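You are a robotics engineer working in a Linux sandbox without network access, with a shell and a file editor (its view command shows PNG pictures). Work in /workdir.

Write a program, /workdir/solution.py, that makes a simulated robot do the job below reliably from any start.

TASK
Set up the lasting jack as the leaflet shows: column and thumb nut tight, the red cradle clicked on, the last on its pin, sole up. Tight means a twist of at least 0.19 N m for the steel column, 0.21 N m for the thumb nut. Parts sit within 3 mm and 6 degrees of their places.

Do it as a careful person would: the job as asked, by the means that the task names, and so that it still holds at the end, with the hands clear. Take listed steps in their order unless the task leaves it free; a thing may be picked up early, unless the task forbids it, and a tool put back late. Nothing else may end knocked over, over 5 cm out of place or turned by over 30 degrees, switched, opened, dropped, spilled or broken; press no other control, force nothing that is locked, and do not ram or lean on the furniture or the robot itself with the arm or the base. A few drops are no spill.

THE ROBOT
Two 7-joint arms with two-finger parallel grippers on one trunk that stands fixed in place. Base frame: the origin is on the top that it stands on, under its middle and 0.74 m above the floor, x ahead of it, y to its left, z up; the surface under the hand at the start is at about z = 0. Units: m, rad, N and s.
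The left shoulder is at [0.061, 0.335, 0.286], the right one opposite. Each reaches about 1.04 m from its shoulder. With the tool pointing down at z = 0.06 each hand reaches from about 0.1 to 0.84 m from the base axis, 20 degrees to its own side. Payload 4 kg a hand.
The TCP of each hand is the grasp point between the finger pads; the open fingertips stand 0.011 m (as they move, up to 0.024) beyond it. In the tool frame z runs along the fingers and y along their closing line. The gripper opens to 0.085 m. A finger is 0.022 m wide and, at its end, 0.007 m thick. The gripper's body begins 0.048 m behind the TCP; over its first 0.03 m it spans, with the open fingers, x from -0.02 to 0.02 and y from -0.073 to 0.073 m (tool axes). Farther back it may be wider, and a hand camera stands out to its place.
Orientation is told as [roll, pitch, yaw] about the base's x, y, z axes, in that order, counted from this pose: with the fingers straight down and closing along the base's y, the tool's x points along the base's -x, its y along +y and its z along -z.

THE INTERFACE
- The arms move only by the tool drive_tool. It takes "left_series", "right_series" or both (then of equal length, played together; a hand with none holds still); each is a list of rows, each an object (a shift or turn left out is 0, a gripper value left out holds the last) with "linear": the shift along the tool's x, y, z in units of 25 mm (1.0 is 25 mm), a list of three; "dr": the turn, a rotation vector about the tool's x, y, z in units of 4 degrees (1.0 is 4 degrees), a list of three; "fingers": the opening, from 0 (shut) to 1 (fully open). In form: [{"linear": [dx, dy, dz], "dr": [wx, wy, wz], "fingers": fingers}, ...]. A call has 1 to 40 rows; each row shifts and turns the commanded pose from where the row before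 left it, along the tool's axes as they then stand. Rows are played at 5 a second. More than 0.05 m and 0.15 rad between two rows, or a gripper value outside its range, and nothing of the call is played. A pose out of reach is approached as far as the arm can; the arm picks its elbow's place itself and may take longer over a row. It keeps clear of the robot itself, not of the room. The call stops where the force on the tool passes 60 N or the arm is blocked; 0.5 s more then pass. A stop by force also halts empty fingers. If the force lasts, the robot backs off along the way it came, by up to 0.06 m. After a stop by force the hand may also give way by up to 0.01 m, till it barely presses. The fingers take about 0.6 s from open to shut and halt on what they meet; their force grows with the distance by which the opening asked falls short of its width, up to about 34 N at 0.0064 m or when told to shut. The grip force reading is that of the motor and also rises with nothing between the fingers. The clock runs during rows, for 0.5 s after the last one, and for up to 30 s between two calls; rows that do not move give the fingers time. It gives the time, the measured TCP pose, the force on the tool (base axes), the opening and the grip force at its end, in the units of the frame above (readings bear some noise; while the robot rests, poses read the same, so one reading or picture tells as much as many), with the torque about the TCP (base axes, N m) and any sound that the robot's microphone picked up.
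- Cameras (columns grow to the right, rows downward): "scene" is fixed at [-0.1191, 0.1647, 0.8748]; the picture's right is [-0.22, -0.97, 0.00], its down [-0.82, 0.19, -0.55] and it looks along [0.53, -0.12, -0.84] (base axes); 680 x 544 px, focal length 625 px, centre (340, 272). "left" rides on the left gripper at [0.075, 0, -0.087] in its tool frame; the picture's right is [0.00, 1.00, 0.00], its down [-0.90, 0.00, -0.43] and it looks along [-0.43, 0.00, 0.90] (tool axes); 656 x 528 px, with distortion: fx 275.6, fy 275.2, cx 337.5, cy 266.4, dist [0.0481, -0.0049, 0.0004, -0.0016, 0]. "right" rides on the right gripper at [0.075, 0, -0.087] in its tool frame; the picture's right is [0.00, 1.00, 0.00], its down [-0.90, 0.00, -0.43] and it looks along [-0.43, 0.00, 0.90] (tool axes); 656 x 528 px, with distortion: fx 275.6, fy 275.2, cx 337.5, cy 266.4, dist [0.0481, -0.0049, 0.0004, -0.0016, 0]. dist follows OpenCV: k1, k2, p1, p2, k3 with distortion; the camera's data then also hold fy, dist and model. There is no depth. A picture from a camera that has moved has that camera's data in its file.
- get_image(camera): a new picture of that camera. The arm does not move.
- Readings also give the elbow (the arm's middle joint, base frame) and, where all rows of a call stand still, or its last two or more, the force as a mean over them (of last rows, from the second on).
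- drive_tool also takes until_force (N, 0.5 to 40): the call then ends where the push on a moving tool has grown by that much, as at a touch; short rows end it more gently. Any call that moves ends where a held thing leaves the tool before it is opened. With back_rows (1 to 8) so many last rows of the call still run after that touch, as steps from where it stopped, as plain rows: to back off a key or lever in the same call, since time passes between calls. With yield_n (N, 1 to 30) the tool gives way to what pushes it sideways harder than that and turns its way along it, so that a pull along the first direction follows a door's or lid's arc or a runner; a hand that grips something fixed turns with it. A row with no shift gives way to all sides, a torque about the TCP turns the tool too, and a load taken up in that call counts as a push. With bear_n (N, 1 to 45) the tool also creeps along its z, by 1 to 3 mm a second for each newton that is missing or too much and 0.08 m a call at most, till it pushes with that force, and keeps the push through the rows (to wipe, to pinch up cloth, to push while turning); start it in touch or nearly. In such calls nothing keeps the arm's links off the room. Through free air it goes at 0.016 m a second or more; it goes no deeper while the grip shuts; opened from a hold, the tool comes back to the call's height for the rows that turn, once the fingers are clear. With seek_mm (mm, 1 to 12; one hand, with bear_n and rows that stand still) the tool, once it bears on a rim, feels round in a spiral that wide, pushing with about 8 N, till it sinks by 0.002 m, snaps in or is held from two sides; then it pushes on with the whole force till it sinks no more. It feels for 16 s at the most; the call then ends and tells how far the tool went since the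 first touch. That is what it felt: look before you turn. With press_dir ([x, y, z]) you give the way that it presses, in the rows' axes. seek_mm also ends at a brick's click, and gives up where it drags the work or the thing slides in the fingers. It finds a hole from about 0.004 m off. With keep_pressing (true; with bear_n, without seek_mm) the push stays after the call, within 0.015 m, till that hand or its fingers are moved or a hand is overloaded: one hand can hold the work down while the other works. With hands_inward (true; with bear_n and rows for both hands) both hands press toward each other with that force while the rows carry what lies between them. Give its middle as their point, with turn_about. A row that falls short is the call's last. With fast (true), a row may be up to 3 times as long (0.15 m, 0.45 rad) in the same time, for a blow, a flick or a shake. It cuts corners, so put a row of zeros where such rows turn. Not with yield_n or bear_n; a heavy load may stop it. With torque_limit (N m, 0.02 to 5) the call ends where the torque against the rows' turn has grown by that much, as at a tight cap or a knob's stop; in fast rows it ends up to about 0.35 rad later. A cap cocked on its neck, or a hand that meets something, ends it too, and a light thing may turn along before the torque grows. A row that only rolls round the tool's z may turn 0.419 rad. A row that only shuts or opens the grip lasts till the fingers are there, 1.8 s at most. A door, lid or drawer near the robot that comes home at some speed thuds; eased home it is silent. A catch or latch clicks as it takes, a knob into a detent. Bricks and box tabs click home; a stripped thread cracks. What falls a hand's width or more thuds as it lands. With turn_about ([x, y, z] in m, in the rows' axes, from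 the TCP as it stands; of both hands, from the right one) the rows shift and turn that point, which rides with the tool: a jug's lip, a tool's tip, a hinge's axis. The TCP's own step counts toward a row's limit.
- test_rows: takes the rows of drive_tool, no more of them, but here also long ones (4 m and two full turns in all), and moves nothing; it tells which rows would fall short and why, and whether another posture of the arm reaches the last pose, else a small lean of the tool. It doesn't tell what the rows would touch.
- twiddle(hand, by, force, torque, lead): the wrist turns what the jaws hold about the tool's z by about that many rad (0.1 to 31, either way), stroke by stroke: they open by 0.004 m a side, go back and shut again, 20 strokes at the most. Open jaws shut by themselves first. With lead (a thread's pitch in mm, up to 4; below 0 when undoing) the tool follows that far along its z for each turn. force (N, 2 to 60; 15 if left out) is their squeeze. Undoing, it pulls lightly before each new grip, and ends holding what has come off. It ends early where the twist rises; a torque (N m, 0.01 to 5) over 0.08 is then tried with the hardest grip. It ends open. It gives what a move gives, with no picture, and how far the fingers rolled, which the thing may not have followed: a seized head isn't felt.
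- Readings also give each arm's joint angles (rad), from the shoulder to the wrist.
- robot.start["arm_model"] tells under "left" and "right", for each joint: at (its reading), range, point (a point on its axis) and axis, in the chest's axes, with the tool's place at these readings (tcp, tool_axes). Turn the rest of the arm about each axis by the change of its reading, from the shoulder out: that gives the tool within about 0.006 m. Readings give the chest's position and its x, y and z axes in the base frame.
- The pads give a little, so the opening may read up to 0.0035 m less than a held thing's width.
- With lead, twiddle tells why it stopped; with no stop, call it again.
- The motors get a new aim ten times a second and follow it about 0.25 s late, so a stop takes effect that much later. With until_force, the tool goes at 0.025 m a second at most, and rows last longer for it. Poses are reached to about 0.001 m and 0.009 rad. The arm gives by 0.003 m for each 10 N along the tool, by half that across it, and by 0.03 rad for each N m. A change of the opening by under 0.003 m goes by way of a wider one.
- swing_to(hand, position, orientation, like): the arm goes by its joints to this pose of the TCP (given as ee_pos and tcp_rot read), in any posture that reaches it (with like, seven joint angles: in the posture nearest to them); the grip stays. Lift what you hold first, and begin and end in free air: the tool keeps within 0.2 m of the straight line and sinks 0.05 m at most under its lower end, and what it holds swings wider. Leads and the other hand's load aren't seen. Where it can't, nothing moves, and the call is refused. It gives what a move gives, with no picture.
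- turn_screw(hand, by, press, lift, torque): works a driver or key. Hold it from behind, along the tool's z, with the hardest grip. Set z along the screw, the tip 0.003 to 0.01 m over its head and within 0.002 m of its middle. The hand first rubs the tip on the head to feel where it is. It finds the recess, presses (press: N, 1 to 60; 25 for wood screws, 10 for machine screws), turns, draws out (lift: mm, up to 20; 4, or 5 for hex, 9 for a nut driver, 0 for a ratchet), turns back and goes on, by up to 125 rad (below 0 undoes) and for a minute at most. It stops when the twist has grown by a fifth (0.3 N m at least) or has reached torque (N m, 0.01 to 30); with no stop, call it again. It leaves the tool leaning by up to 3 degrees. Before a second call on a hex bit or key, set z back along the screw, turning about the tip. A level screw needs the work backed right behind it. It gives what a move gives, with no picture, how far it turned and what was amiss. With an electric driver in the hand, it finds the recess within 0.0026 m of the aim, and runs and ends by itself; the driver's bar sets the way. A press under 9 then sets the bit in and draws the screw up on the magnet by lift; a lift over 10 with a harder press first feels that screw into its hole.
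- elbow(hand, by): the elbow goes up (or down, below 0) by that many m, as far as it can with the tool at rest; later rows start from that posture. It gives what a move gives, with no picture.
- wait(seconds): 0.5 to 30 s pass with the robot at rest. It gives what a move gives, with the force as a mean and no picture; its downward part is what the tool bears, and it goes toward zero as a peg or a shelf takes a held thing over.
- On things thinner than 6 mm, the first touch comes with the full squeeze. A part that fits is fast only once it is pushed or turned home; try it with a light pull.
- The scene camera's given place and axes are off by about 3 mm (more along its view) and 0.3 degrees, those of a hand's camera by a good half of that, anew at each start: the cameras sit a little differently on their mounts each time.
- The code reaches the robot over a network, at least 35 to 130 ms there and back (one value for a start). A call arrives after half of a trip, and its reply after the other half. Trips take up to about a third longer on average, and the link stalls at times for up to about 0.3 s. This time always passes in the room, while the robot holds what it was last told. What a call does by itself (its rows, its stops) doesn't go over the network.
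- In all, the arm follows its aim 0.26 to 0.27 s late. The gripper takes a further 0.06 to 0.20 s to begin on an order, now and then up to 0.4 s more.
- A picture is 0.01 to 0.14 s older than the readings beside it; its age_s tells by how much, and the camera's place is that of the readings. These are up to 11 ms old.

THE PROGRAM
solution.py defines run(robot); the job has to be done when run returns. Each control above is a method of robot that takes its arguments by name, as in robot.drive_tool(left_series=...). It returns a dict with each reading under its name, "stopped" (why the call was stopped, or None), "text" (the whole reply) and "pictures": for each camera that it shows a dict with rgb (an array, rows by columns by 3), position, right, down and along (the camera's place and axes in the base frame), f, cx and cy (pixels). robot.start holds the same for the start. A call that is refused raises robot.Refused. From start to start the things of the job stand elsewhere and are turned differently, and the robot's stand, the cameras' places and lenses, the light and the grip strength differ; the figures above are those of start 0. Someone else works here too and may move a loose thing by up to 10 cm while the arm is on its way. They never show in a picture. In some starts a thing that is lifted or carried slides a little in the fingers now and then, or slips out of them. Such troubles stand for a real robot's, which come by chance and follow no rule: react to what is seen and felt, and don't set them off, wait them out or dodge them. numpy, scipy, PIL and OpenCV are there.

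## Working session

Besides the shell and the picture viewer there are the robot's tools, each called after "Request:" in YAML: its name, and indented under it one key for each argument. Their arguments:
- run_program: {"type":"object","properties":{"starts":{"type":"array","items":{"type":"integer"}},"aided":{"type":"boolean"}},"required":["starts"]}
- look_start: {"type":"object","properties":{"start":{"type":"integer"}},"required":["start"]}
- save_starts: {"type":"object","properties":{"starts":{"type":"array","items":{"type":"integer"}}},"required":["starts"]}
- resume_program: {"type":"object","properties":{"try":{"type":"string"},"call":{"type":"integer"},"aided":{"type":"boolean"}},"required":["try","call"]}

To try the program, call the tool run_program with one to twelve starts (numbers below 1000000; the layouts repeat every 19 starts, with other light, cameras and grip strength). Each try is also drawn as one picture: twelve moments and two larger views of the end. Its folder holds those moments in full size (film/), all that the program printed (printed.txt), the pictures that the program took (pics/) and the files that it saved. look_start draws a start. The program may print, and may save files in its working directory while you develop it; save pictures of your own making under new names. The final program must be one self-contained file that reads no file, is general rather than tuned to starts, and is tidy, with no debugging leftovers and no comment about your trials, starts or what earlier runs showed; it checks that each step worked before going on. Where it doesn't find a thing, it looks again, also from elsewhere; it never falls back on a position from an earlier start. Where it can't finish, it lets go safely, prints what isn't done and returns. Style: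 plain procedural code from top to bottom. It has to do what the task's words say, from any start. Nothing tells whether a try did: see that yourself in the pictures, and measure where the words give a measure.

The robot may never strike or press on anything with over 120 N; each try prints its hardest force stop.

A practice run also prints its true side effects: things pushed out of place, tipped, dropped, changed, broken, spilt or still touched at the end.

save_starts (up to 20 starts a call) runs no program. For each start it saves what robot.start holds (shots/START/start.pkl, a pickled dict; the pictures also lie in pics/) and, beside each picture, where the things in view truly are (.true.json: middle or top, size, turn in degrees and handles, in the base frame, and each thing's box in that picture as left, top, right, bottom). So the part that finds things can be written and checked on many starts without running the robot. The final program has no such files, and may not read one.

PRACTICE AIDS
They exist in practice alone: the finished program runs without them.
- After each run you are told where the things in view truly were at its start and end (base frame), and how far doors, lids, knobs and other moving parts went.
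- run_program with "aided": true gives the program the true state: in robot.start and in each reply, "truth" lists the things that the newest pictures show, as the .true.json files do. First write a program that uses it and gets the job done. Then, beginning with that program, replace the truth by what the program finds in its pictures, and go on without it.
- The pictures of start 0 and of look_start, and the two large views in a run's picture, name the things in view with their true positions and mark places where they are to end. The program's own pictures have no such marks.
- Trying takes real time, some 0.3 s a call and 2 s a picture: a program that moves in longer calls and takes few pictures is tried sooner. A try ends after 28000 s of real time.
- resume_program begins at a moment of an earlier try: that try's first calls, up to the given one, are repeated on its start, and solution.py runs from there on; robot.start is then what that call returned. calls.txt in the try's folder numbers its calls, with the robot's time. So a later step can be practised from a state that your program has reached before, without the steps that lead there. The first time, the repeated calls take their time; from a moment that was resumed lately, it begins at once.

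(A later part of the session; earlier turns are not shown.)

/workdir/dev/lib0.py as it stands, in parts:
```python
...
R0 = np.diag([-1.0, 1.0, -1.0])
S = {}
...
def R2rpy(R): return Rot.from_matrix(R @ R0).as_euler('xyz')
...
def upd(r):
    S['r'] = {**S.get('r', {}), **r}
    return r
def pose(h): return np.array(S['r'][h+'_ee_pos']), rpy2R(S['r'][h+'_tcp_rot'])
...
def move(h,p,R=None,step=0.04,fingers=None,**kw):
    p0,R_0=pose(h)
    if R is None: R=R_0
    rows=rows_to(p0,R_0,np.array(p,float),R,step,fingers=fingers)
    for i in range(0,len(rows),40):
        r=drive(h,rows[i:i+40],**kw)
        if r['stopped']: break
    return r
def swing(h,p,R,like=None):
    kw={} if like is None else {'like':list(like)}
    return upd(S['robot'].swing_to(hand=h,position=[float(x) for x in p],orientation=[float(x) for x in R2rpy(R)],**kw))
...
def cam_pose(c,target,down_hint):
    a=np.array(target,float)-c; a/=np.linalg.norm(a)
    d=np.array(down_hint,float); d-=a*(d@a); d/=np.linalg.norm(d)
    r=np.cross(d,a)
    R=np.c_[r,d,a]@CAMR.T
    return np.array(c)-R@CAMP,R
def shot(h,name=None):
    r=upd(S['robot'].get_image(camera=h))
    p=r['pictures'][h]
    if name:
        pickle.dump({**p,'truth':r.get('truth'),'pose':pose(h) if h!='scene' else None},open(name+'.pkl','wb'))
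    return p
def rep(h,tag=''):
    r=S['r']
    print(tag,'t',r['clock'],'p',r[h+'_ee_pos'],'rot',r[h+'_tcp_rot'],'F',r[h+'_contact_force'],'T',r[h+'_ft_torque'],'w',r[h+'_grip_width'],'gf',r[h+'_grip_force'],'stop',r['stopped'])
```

Request:
run_program:
  starts: [0]
  aided: true

```text
start 0: the program ran to its end; ended at 23 s after 11 calls; force stops 0; side effects: none; picture: runs/002_start0/film.png
truly, at the start (base frame, m): brass pin middle [0.626, 0.162, 0.026], turned -67.0 degrees; toe slide middle [0.116, 0.174, 0.057], turned -100.0 degrees; black spacer middle [0.183, 0.194, 0.005], turned -64.0 degrees; green last middle [0.545, 0.282, 0.033], turned -95.0 degrees; steel column middle [0.538, -0.014, 0.038], turned 78.0 degrees; thumb nut middle [0.118, -0.022, 0.009], turned 37.0 degrees; toe cradle middle [0.322, 0.214, 0.011], turned 18.0 degrees; leaflet middle [0.413, -0.276, 0.133], turned -170.0 degrees; pin holder middle [0.68, -0.03, 0.008], turned -175.0 degrees
truly, at the end (base frame, m): brass pin middle [0.626, 0.162, 0.026], turned -67.0 degrees; toe slide middle [0.116, 0.174, 0.057], turned -100.0 degrees; black spacer middle [0.183, 0.194, 0.005], turned -64.0 degrees; green last middle [0.545, 0.282, 0.033], turned -95.0 degrees; thumb nut middle [0.118, -0.022, 0.009], turned 37.0 degrees; toe cradle middle [0.322, 0.214, 0.011], turned 18.0 degrees; leaflet middle [0.413, -0.276, 0.133], turned -170.0 degrees; pin holder middle [0.68, -0.03, 0.008], turned -175.0 degrees
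gles: [0.361, 0.442, -0.436, 1.194, 0.182, 1.543, 2.375]
right_elbow: [0.2268, -0.2747, 0.6654]
right joints allow a turn about the tool's z of: [6.283, -1.222]
chest position: [0.0001, 0.0, 0.2859]
chest axes: [[1.0, 0.0, 0.0], [0.0, 1.0, 0.0], [0.0, 0.0, 1.0]]
dict_keys(['stopped', 'text', 'clock', 'left_ee_pos', 'left_tcp_rot', 'left_contact_force', 'left_ft_torque', 'left_grip_width', 'left_grip_force', 'left_joint angles', 'left_elbow', 'right_ee_pos', 'right_tcp_rot', 'right_contact_force', 'right_ft_torque', 'right_grip_width', 'right_grip_force', 'right_joint angles', 'right_elbow', "right joints allow a turn about the tool's z of", 'chest position', 'chest axes', 'truth', 'pictures']) dict_keys([])
[ 0.38421714 -0.11276429  0.1897742 ] [3.10862447e-15 1.46681380e+00 1.74532925e+00]
 t 14.8 p [0.3843, -0.1128, 0.1893] rot [-0.023, 1.466, 1.722] F [-0.5, -0.8, 0.0] T [0.02, 0.01, 0.03] w 0.0849 gf 0.0 stop None
clock: 14.8
left_ee_pos: [0.5479, 0.4371, 0.2808]
left_tcp_rot: [0.0, 0.0, -0.002]
left_contact_force: [-0.2, 0.2, 0.5]
left_ft_torque: [0.01, -0.01, 0.02]
left_grip_width: 0.0851
left_grip_force: 0.1
left_joint angles: [0.202, 0.532, 0.719, 1.337, -0.347, 1.4, -2.635]
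left_elbow: [0.2721, 0.2919, 0.6471]
right_ee_pos: [0.3843, -0.1128, 0.1893]
right_tcp_rot: [-0.023, 1.466, 1.722]
right_contact_force: [-0.5, -0.8, 0.0]
right_ft_torque: [0.02, 0.01, 0.03]
right_grip_width: 0.0849
right_grip_force: 0.0
right_joint angles: [1.553, 1.356, 1.004, 1.319, 0.194, 1.714, -2.07]
right_elbow: [0.0761, 0.08, 0.3714]
chest position: [0.0001, 0.0, 0.2859]
chest axes: [[1.0, 0.0, 0.0], [0.0, 1.0, 0.0], [0.0, 0.0, 1.0]]
[ 0.50287583 -0.20983413  0.1887742 ] [1.66533454e-15 1.46681380e+00 1.74532925e+00]
 t 16.4 p [0.5031, -0.2099, 0.1887] rot [-0.003, 1.468, 1.74] F [0.7, -0.4, 0.5] T [0.0, 0.03, 0.02] w 0.0849 gf 0.0 stop None
[ 0.30591428 -0.24456376  0.1887742 ] [1.66533454e-15 1.46681380e+00 1.74532925e+00]
 t 18.7 p [0.3054, -0.2449, 0.1886] rot [0.049, 1.466, 1.792] F [0.1, -0.4, 0.5] T [-0.01, 0.02, 0.03] w 0.0849 gf 0.0 stop None
[ 0.29483553 -0.18173303  0.1226742 ] [2.55351296e-15 1.46681380e+00 1.74532925e+00]
 t 20.3 p [0.2946, -0.1815, 0.1227] rot [-0.029, 1.469, 1.716] F [-0.6, -0.1, 0.9] T [0.0, 0.04, 0.01] w 0.0849 gf 0.0 stop None
[ 0.49179708 -0.14700339  0.1226742 ] [2.55351296e-15 1.46681380e+00 1.74532925e+00]
 t 22.6 p [0.4915, -0.1474, 0.1225] rot [0.011, 1.464, 1.75] F [0.2, 0.4, -0.2] T [-0.03, 0.03, 0.01] w 0.0849 gf 0.2 stop None
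```

```bash
cd /workdir; ls -R runs/002_start0 | head -50; cat runs/002_start0/calls.txt; python3 -c "
import pickle,cv2,numpy as np
ims=[pickle.load(open(f'runs/002_start0/leaf{k}.pkl','rb'))['rgb'] for k in range(5)]
cv2.imwrite('/tmp/a.png',cv2.resize(ims[0],None,fx=2,fy=2,interpolation=cv2.INTER_CUBIC)[...,::-1])
W=np.vstack([np.hstack([ims[1][:400],ims[2][:400]]),np.hstack([ims[4][:400],ims[3][:400]])])
cv2.imwrite('/tmp/b.png',cv2.resize(W,None,fx=1.5,fy=1.5,interpolation=cv2.INTER_CUBIC)[...,::-1])
"
```

```text
runs/002_start0:
calls.txt
film
film.png
leaf0.pkl
leaf1.pkl
leaf2.pkl
leaf3.pkl
leaf4.pkl
pics
printed.txt
solution.py

runs/002_start0/film:
00_0s.png
01_0s.png
02_15s.png
03_15s.png
04_15s.png
05_15s.png
06_20s.png
07_20s.png
08_20s.png
09_20s.png
10_23s.png
11_23s.png

runs/002_start0/pics:
000_left.json
000_left.png
000_right.json
000_right.png
000_scene.json
000_scene.png
004_right.json
004_right.png
006_right.json
006_right.png
008_right.json
008_right.png
011_right.json
011_right.png
013_right.json
013_right.png
1 1.2 s drive_tool
2 14.8 s swing_to
3 14.9 s get_image
4 16.4 s swing_to
5 16.5 s get_image
6 18.7 s swing_to
7 18.8 s get_image
8 20.3 s swing_to
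9 20.4 s get_image
10 22.6 s swing_to
11 22.7 s get_image
```

View /tmp/a.png

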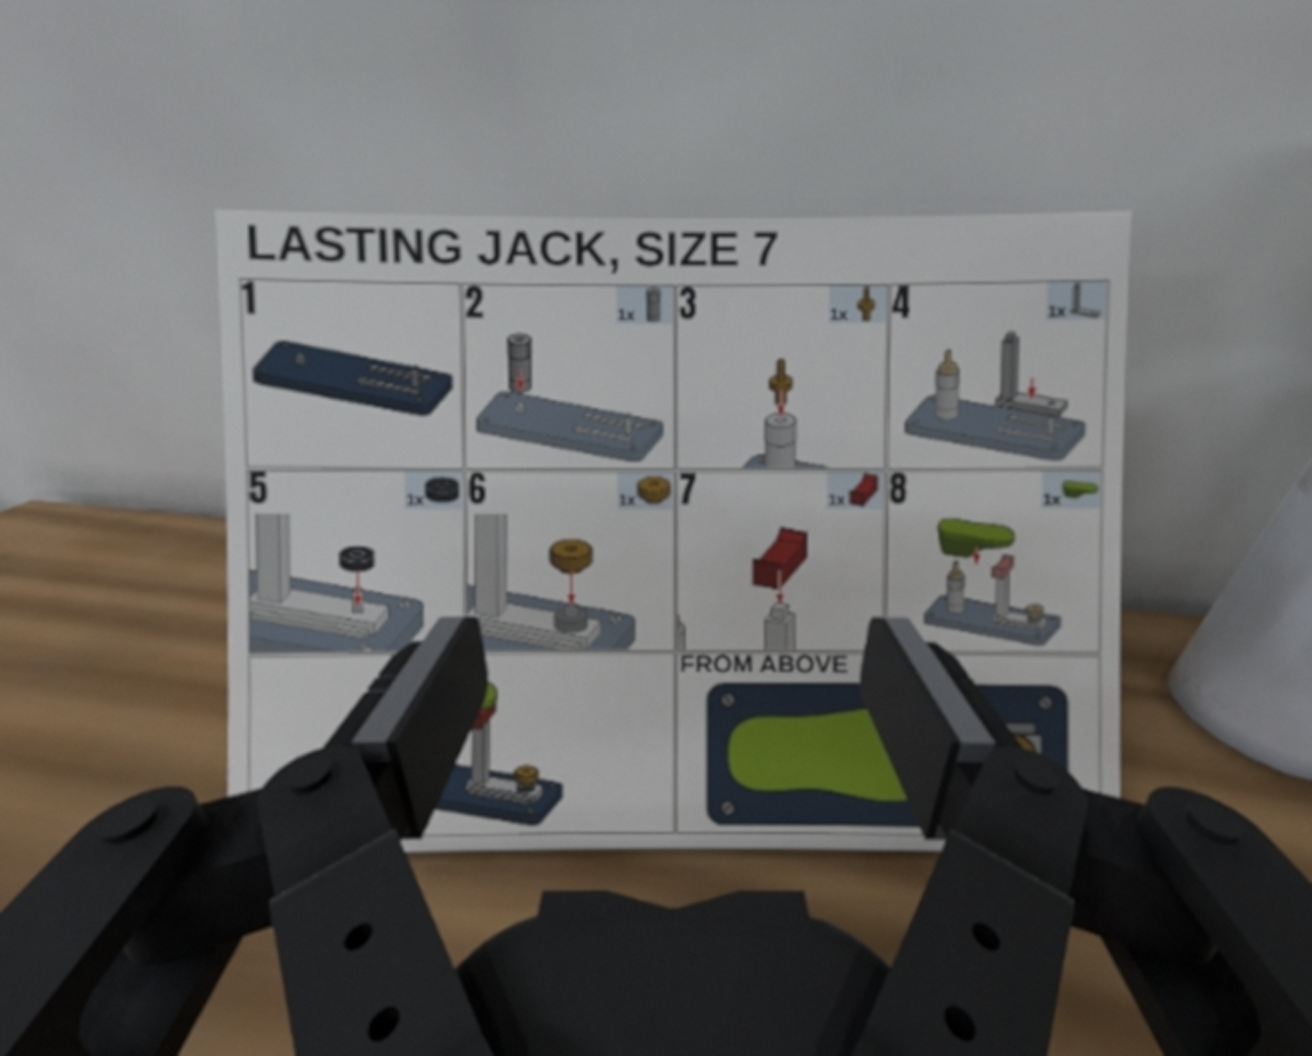

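View /tmp/b.png

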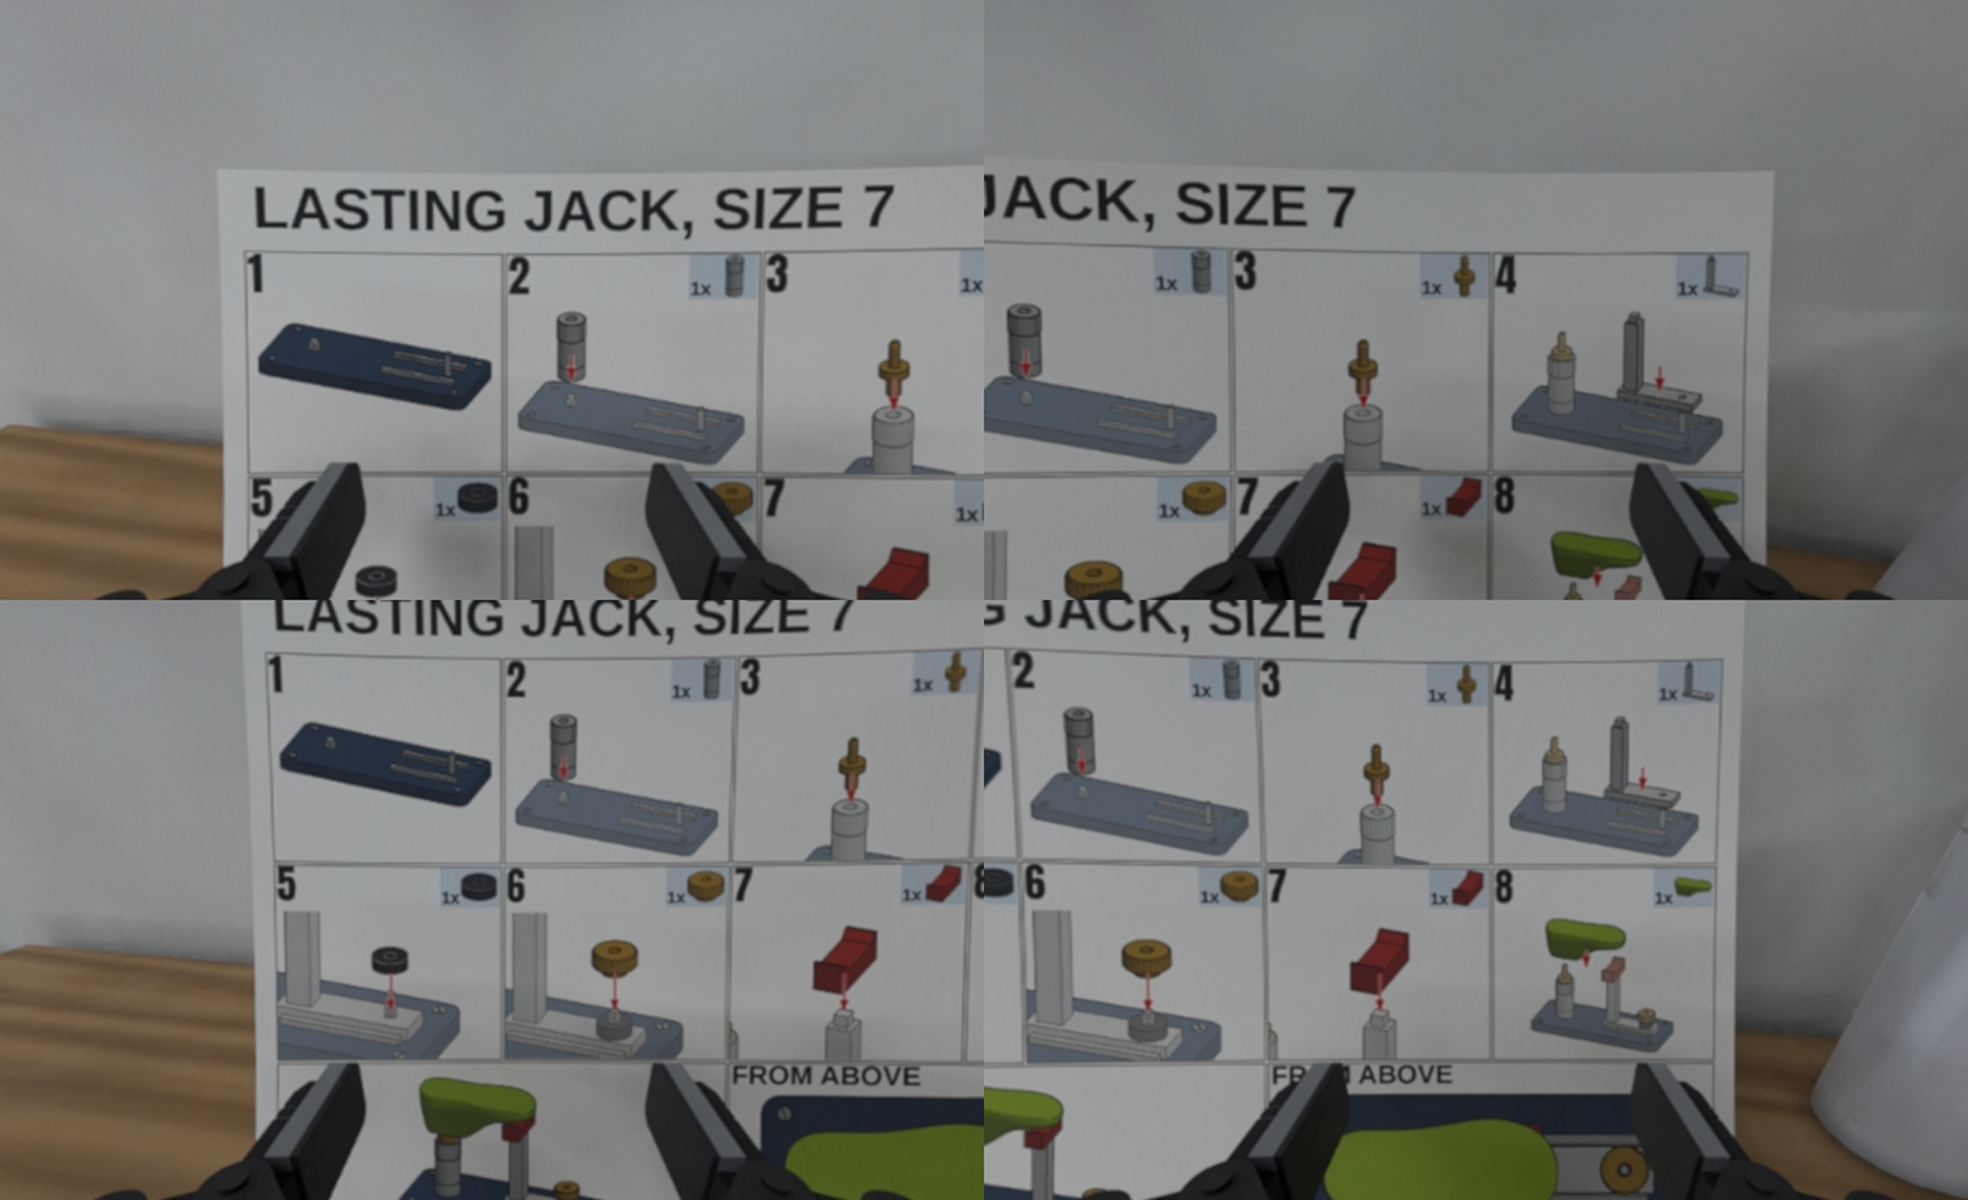

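```bash
cd /workdir/dev && cat > e2.py <<'EOF'
def run(robot):
    S['robot']=robot; upd(robot.start)
    T={'pin':(0.626,0.162,0.026),'last':(0.545,0.282,0.033),'col':(0.538,-0.014,0.038),'cradle':(0.322,0.214,0.011),'spacer':(0.183,0.194,0.005),'slide':(0.116,0.174,0.057),'nut':(0.118,-0.022,0.009)}
    move('right',[0.35,-0.2,0.42])
    h='left'
    def go(p,R):
        q,_=pose(h)
        try:
            if q[2]<0.2: move(h,[q[0],q[1],0.2])
            swing(h,[p[0],p[1],max(p[2],0.2)],R)
            move(h,p,R)
        except robot.Refused as e:
            print('refused',e); return False
        rep(h); print(S['r'][h+'_joint angles']); return True
    views=[('plate0',(0.42,0.07,0.01),0,0.25,0),('plateA',(0.35,0.05,0.01),0,0.15,0.2),('plateB',(0.48,0.06,0.01),0,0.17,0.2),
      ('plateC',(0.42,0.05,0.01),-1.4,0.2,0.9),('plateD',(0.35,0.05,0.02),-1.4,0.16,0.9),
      ('pinA',T['pin'],-0.8,0.15,0.1),('pinB',T['pin'],-0.8,0.16,0.95),('colA',T['col'],-0.8,0.17,0.1),('colB',T['col'],-0.8,0.17,0.95),
      ('lastA',T['last'],-1.57,0.2,0.0),('lastB',T['last'],-1.6,0.18,1.0),('lastC',T['last'],0,0.19,1.0),
      ('cradleA',T['cradle'],0.3,0.135,0.1),('cradleB',T['cradle'],0.3,0.15,0.8),('cradleC',T['cradle'],-1.3,0.15,0.9),
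      ('slideA',T['slide'],-1.57,0.2,0.0)]
    for name,t,yaw,d,tilt in views:
        t=np.array(t); f=np.array([np.cos(yaw),np.sin(yaw),0])
        a=f*np.sin(tilt)-np.array([0,0,1])*np.cos(tilt)
        p,R=cam_pose(t-a*d,t,f*np.cos(tilt)+np.array([0,0,1])*np.sin(tilt))
        print(name,p,R2rpy(R))
EOF
python3 - <<'EOF'
exec(open('/workdir/dev/lib0.py').read())
# camera at tool +x; with R0 tool x = -base x; camera looks toward +x base, 'down' = +x base. 
for tilt in (0,0.445,0.9,1.2):
    f=np.array([1.,0,0]); a=f*np.sin(tilt)-np.array([0,0,1])*np.cos(tilt)
    for sgn in (1,-1):
        p,R=cam_pose(-a*0.17,[0,0,0],sgn*(f*np.cos(tilt)+np.array([0,0,1])*np.sin(tilt)))
        print(tilt,sgn,p.round(3),R[:,2].round(2),R[:,0].round(2))
EOF
```

```text
0 1 [ 0.03  -0.     0.059] [-0.43  0.   -0.9 ] [-0.9   0.    0.43]
0 -1 [-0.03  -0.     0.059] [ 0.43  0.   -0.9 ] [0.9  0.   0.43]
0.445 1 [ 0.002 -0.     0.066] [-0.  0. -1.] [-1.  0.  0.]
0.445 -1 [-0.053 -0.     0.04 ] [ 0.78  0.   -0.63] [0.63 0.   0.78]
0.9 1 [-0.028 -0.     0.06 ] [ 0.44  0.   -0.9 ] [-0.9   0.   -0.44]
0.9 -1 [-0.065 -0.     0.013] [ 0.97  0.   -0.22] [0.22 0.   0.97]
1.2 1 [-0.044 -0.     0.05 ] [ 0.69  0.   -0.73] [-0.73  0.   -0.69]
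1.2 -1 [-0.066 -0.    -0.007] [1.   0.   0.07] [-0.07  0.    1.  ]
```

```bash
cd /workdir/dev && cat > e2.py <<'EOF'
def run(robot):
    S['robot']=robot; upd(robot.start)
    T={'pin':(0.626,0.162,0.026),'last':(0.545,0.282,0.033),'col':(0.538,-0.014,0.038),'cradle':(0.322,0.214,0.011),'spacer':(0.183,0.194,0.005),'slide':(0.116,0.174,0.057),'nut':(0.118,-0.022,0.009)}
    move('right',[0.35,-0.25,0.45])
    h='left'
    def go(p,R):
        q,_=pose(h)
        try:
            if q[2]<0.2: move(h,[q[0],q[1],0.2])
            swing(h,[p[0],p[1],max(p[2],0.2)],R,like=S['r'][h+'_joint angles'])
            move(h,p,R,until_force=10) if 0 else move(h,p,R)
        except robot.Refused as e:
            print('refused',e); return False
        rep(h); print(S['r'][h+'_joint angles']); return True
    views=[('plate0',(0.42,0.07,0.01),0,0.25,0),('plateA',(0.36,0.06,0.01),0,0.15,0.2),('plateB',(0.49,0.06,0.01),-0.5,0.18,0.2),
      ('plateC',(0.42,0.05,0.01),-1.4,0.2,0.9),('plateD',(0.35,0.05,0.02),-1.4,0.16,1.1),
      ('pinA',T['pin'],-0.8,0.15,0.1),('pinB',T['pin'],-0.2,0.16,1.15),('colA',T['col'],-0.8,0.17,0.1),('colB',T['col'],-0.8,0.17,1.1),
      ('lastA',T['last'],-1.57,0.2,0.0),('lastB',T['last'],-1.6,0.19,1.2),('lastC',T['last'],0,0.21,1.1),
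      ('cradleA',T['cradle'],0.3,0.135,0.1),('cradleB',T['cradle'],0.3,0.15,1.0),('cradleC',T['cradle'],-1.3,0.15,1.0),
      ]
    for name,t,yaw,d,tilt in views:
        t=np.array(t); f=np.array([np.cos(yaw),np.sin(yaw),0])
        a=f*np.sin(tilt)-np.array([0,0,1])*np.cos(tilt)
        p,R=cam_pose(t-a*d,t,f*np.cos(tilt)+np.array([0,0,1])*np.sin(tilt))
        print(name,p,R2rpy(R))
        if go(p,R): shot(h,name)
EOF
cat lib0.py e2.py > ../solution.py
cat > mont.py <<'EOF'
import sys,pickle,cv2,numpy as np
def mont(ims,cols,out,scale=1.0):
    H=max(i.shape[0] for i in ims); W=max(i.shape[1] for i in ims)
    rows=-(-len(ims)//cols)
    M=np.zeros((H*rows,W*cols,3),np.uint8)
    for k,i in enumerate(ims): M[k//cols*H:k//cols*H+i.shape[0],k%cols*W:k%cols*W+i.shape[1]]=i
    if scale!=1: M=cv2.resize(M,None,fx=scale,fy=scale,interpolation=cv2.INTER_CUBIC if scale>1 else cv2.INTER_AREA)
    cv2.imwrite(out,M[...,::-1])
if __name__=='__main__':
    d=sys.argv[1]; cols=int(sys.argv[2]); sc=float(sys.argv[3]); crop=eval(sys.argv[4])
    ims=[]
    for n in sys.argv[5:]:
        i=pickle.load(open(f'{d}/{n}.pkl','rb'))['rgb'] if not n.endswith('.png') else cv2.imread(f'{d}/{n}')[...,::-1]
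        if crop: i=i[crop[1]:crop[3],crop[0]:crop[2]]
        i=np.ascontiguousarray(i); cv2.putText(i,n,(3,10),0,0.35,(255,255,0),1); ims.append(i)
    mont(ims,cols,'/tmp/a.png',sc)
EOF
```

```text
(no output)
```

Request:
run_program:
  starts: [0]
  aided: true

```text
start 0: the program ran to its end; ended at 111 s after 57 calls; force stops 0; side effects: none; picture: runs/003_start0/film.png
truly, at the start (base frame, m): brass pin middle [0.626, 0.162, 0.026], turned -67.0 degrees; toe slide middle [0.116, 0.174, 0.057], turned -100.0 degrees; black spacer middle [0.183, 0.194, 0.005], turned -64.0 degrees; green last middle [0.545, 0.282, 0.033], turned -95.0 degrees; steel column middle [0.538, -0.014, 0.038], turned 78.0 degrees; thumb nut middle [0.118, -0.022, 0.009], turned 37.0 degrees; toe cradle middle [0.322, 0.214, 0.011], turned 18.0 degrees; leaflet middle [0.413, -0.276, 0.133], turned -170.0 degrees; pin holder middle [0.68, -0.03, 0.008], turned -175.0 degrees
truly, at the end (base frame, m): brass pin middle [0.626, 0.162, 0.026], turned -67.0 degrees; toe slide middle [0.116, 0.174, 0.057], turned -100.0 degrees; black spacer middle [0.183, 0.194, 0.005], turned -64.0 degrees; green last middle [0.545, 0.282, 0.033], turned -95.0 degrees; steel column middle [0.538, -0.014, 0.038], turned 78.0 degrees; thumb nut middle [0.118, -0.022, 0.009], turned 37.0 degrees; toe cradle middle [0.322, 0.214, 0.011], turned 18.0 degrees; leaflet middle [0.413, -0.276, 0.133], turned -170.0 degrees
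  3.45042608e-01 -8.00000000e-01]
 t 39.3 p [0.6439, 0.1428, 0.0674] rot [0.002, 0.346, -0.794] F [0.0, -0.9, 0.5] T [0.01, -0.01, 0.0] w 0.0851 gf 0.0 stop None
[-2.686, -1.271, -2.618, 0.508, -0.311, 1.712, -2.553]
pinB [0.59410647 0.16846514 0.07369534] [ 2.77555756e-17 -7.04957392e-01 -2.00000000e-01]
 t 57.6 p [0.5944, 0.1673, 0.0736] rot [0.002, -0.709, -0.196] F [0.2, 0.2, 1.7] T [0.0, -0.03, 0.02] w 0.0851 gf 0.0 stop None
[-0.03, 0.78, -0.536, 2.145, -0.733, -0.604, -2.382]
colA [ 0.55484752 -0.03134685  0.09990973] [ 2.22044605e-16  3.45042608e-01 -8.00000000e-01]
refused it found no way there; nothing moved
colB [0.51080765 0.01399829 0.09179812] [ 0.         -0.65495739 -0.8       ]
 t 63.9 p [0.5105, 0.0128, 0.0905] rot [-0.005, -0.653, -0.796] F [-0.2, 0.6, -0.2] T [-0.02, -0.01, -0.06] w 0.0851 gf 0.0 stop None
[-0.058, 0.831, -0.843, 2.098, -0.925, -0.428, -1.742]
lastA [0.54502408 0.25175851 0.1221863 ] [ 0.          0.44504261 -1.57      ]
 t 70.9 p [0.5455, 0.252, 0.1218] rot [-0.002, 0.447, -1.569] F [0.5, 0.0, -0.3] T [-0.02, 0.01, -0.03] w 0.0851 gf 0.1 stop None
[0.819, 0.829, 0.726, 1.518, -0.091, 1.061, -1.772]
lastB [0.54683509 0.34481969 0.08988003] [ 4.44089210e-16 -7.54957392e-01 -1.60000000e+00]
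 t 77.2 p [0.546, 0.3463, 0.0897] rot [0.0, -0.759, -1.599] F [-0.9, 0.9, -0.3] T [-0.06, -0.02, 0.0] w 0.0851 gf 0.1 stop None
[-0.22, 0.927, 0.38, 1.508, -0.939, 1.41, -0.529]
lastC [0.47032187 0.282      0.10494197] [ 0.         -0.65495739  0.        ]
 t 87.3 p [0.4719, 0.2822, 0.1267] rot [-0.001, -0.646, 0.002] F [-0.4, -0.3, 0.0] T [0.02, -0.01, 0.02] w 0.0851 gf 0.1 stop None
[0.534, 0.382, 0.419, 2.531, -3.04, 0.382, -0.298]
cradleA [0.34843972 0.22217876 0.03808458] [-5.55111512e-17  3.45042608e-01  3.00000000e-01]
 t 95.0 p [0.3494, 0.2227, 0.0373] rot [-0.002, 0.347, 0.297] F [0.0, 1.5, -0.4] T [-0.01, -0.05, -0.02] w 0.0851 gf 0.0 stop None
[-0.288, 0.826, -0.71, 2.007, -2.717, -0.803, -0.963]
cradleB [0.30610838 0.20908414 0.05761979] [ 8.32667268e-17 -5.54957392e-01  3.00000000e-01]
 t 101.3 p [0.3061, 0.2087, 0.1588] rot [0.002, -0.555, 0.3] F [0.1, 0.1, -0.2] T [-0.02, 0.02, 0.0] w 0.0851 gf 0.1 stop None
[-1.011, -0.428, -1.674, 2.529, -2.964, -0.271, -1.204]
cradleC [0.31755027 0.23002839 0.05761979] [ 0.         -0.55495739 -1.3       ]
 t 110.7 p [0.3172, 0.23, 0.1129] rot [0.0, -0.553, -1.302] F [0.0, 0.3, 0.1] T [0.04, -0.01, -0.02] w 0.0851 gf 0.0 stop None
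[-0.752, 0.433, -0.625, 2.529, -1.002, 0.363, -0.698]
```

```bash
cd /workdir; python3 dev/mont.py runs/003_start0 3 1.5 "(120,60,540,400)" plate0 plateA plateB plateC plateD pinA pinB colB lastA; cp /tmp/a.png /tmp/b.png;  python3 dev/mont.py runs/003_start0 3 1.5 "(120,60,540,400)" lastB lastC cradleA cradleB cradleC
```

```text
(no output)
```

View /tmp/b.png

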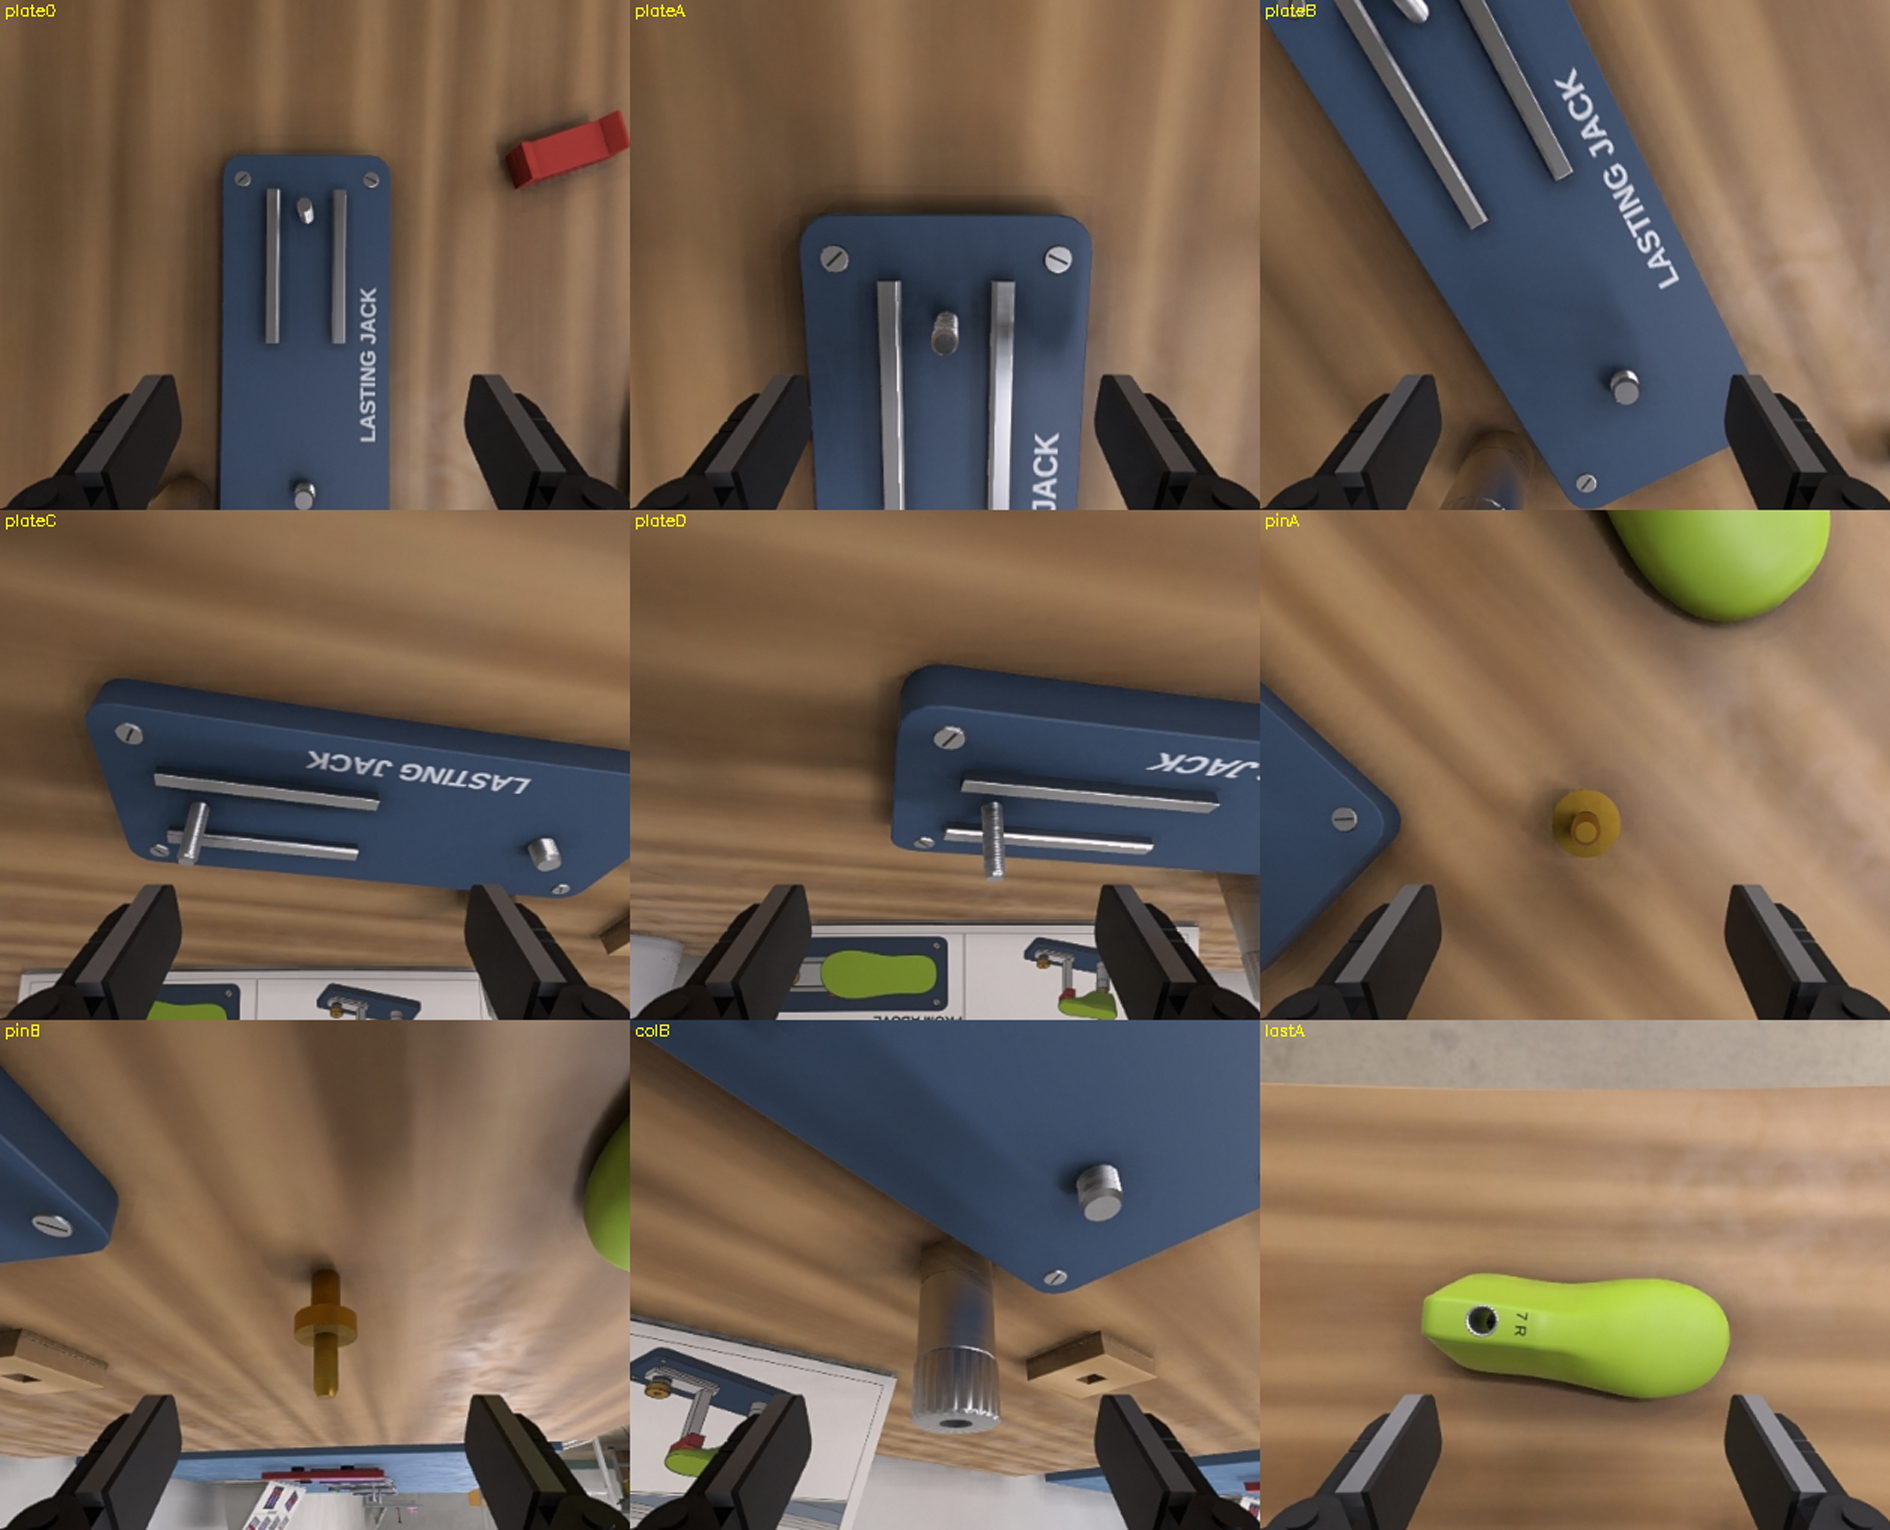

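View /tmp/a.png

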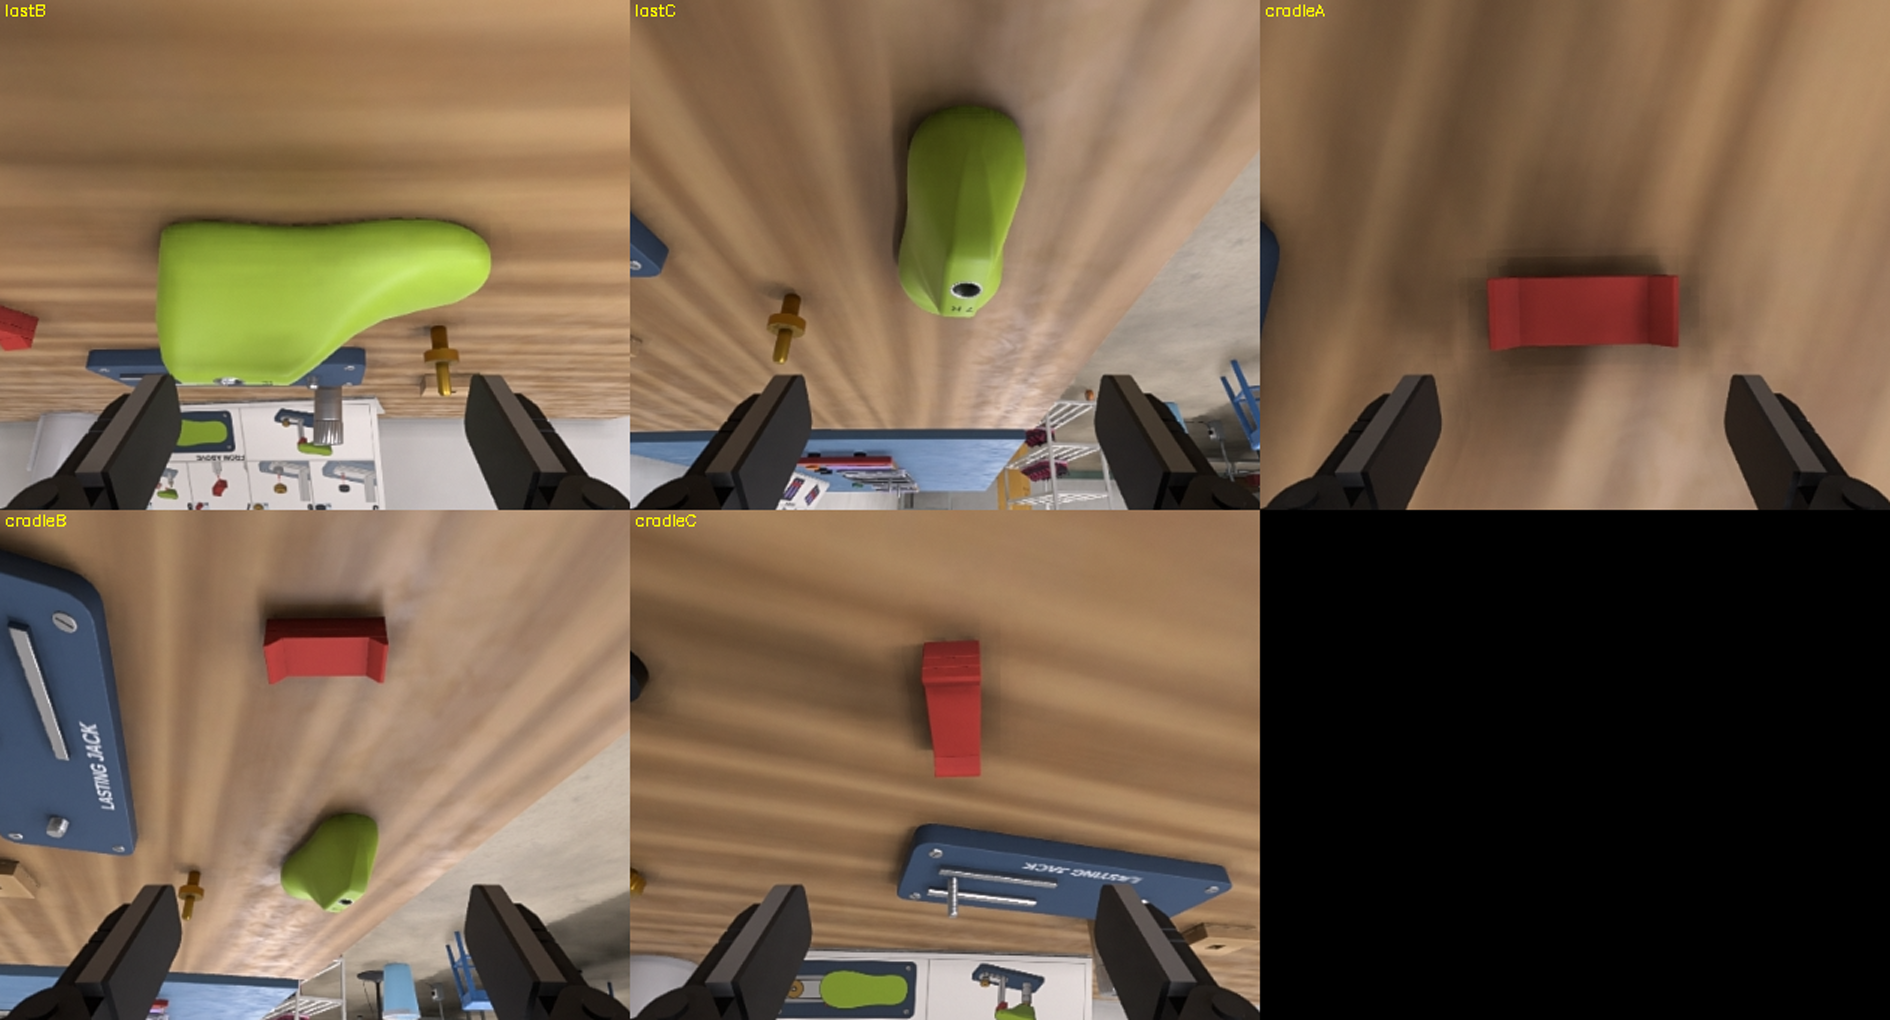

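```bash
cd /workdir/dev && cat > geo.py <<'EOF'
import numpy as np, cv2, pickle
from scipy.spatial.transform import Rotation as Rot
def load(f): return pickle.load(open(f,'rb'))
def camR(p):
    R=np.c_[p['right'],p['down'],p['along']]; u,s,vt=np.linalg.svd(R); return u@vt
def proj(p,X):
    X=np.asarray(X,float); c=(X-p['position'])@camR(p)
    x=c[...,0]/c[...,2]; y=c[...,1]/c[...,2]
    k1,k2,p1,p2,k3=p.get('dist',np.zeros(5)); r2=x*x+y*y; f=1+k1*r2+k2*r2**2+k3*r2**3
    xd=x*f+2*p1*x*y+p2*(r2+2*x*x); yd=y*f+p1*(r2+2*y*y)+2*p2*x*y
    return np.stack([p['f']*xd+p['cx'],p.get('fy',p['f'])*yd+p['cy']],-1)
def rays(p,uv):
    K=np.array([[p['f'],0,p['cx']],[0,p.get('fy',p['f']),p['cy']],[0,0,1]])
    n=cv2.undistortPoints(np.asarray(uv,float).reshape(-1,1,2),K,np.array(p.get('dist',np.zeros(5)),float)).reshape(-1,2)
    return np.c_[n,np.ones(len(n))]@camR(p).T
def back(p,uv,z):
    d=rays(p,uv); return p['position']+d*((z-p['position'][2])/d[:,2])[:,None]
def tri(obs):
    A=np.zeros((3,3)); b=np.zeros(3)
    for p,uv in obs:
        d=rays(p,[uv])[0]; d/=np.linalg.norm(d); M=np.eye(3)-np.outer(d,d); A+=M; b+=M@p['position']
    X=np.linalg.solve(A,b); return X,[np.round(proj(p,X)-uv,1) for p,uv in obs]
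def plane_view(p,o,ex,ey,w,h,res,grid=0.01):
    """orthographic resampling on a plane; ex right, ey up"""
    u=np.arange(w[0],w[1],res); v=np.arange(h[1],h[0],-res)
    X=np.array(o)+u[None,:,None]*np.array(ex)+v[:,None,None]*np.array(ey)
    uv=proj(p,X).astype(np.float32)
    im=cv2.remap(p['rgb'],uv[...,0],uv[...,1],cv2.INTER_CUBIC).copy()
    if grid:
        for g in np.arange(np.ceil(w[0]/grid),w[1]/grid):
            x=int(round((g*grid-w[0])/res))
            for gy in np.arange(np.ceil(h[0]/grid),h[1]/grid):
                y=int(round((h[1]-gy*grid)/res)); cv2.drawMarker(im,(x,y),(255,0,255),cv2.MARKER_CROSS,5,1)
            cv2.putText(im,'%d'%round(g*grid*1000),(x-8,10),0,0.35,(255,255,0),1)
        for gy in np.arange(np.ceil(h[0]/grid),h[1]/grid):
            y=int(round((h[1]-gy*grid)/res)); cv2.putText(im,'%d'%round(gy*grid*1000),(0,y+4),0,0.35,(255,255,0),1)
    return im
def save(im,f='/tmp/a.png'): cv2.imwrite(f,im[...,::-1])
EOF
python3 - <<'EOF'
import sys; sys.path.insert(0,'/workdir/dev')
from geo import *
L=lambda n: load(f'/workdir/runs/003_start0/{n}.pkl')
def m(x,y,col,row): return np.array([(x-630*col)/1.5+120,(y-510*row)/1.5+60])
P={n:L(n) for n in 'plate0 plateA plateB plateC plateD colB'.split()}
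print('screw1',tri([(P['plate0'],m(371,179,0,0)),(P['plateA'],m(1058,260,1,0)),(P['plateC'],m(129,733,0,1)),(P['plateD'],m(949,737,1,1))]))
print('screw2',tri([(P['plate0'],m(243,178,0,0)),(P['plateA'],m(834,258,1,0)),(P['plateC'],m(159,850,0,1)),(P['plateD'],m(924,842,1,1))]))
print('screw3',tri([(P['plateB'],m(1586,483,2,0)),(P['plateC'],m(561,889,0,1)),(P['colB'],m(1055,1277,1,2))]))
print('studtop',tri([(P['plateB'],m(1626,391,2,0)),(P['plateC'],m(548,863,0,1)),(P['colB'],m(1103,1207,1,2))]))
print('longstud top',tri([(P['plateA'],m(944,341,1,0)),(P['plateC'],m(187,859,0,1)),(P['plateD'],m(995,875,1,1))]))
EOF
```

```text
screw1 (array([0.34099223, 0.09671076, 0.01700166]), [array([-0.9, -1.2]), array([ 1.3, -1.7]), array([1.2, 0. ]), array([ 3.1, -0.3])])
screw2 (array([0.34092616, 0.02158477, 0.01695325]), [array([-0.9, -1.4]), array([ 1.3, -0.8]), array([0.7, 0. ]), array([ 1.5, -0.3])])
screw3 (array([0.55974307, 0.02092861, 0.01733513]), [array([-0.1,  0.1]), array([0.3, 0.4]), array([-0. , -0.7])])
studtop (array([0.5246836 , 0.05863161, 0.02807811]), [array([-0. ,  0.2]), array([0.9, 0.8]), array([-0.7, -2. ])])
longstud top (array([0.36228236, 0.05830534, 0.04387071]), [array([-0. , -0.7]), array([-0.2,  0.5]), array([ 0.7, -0.4])])
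```

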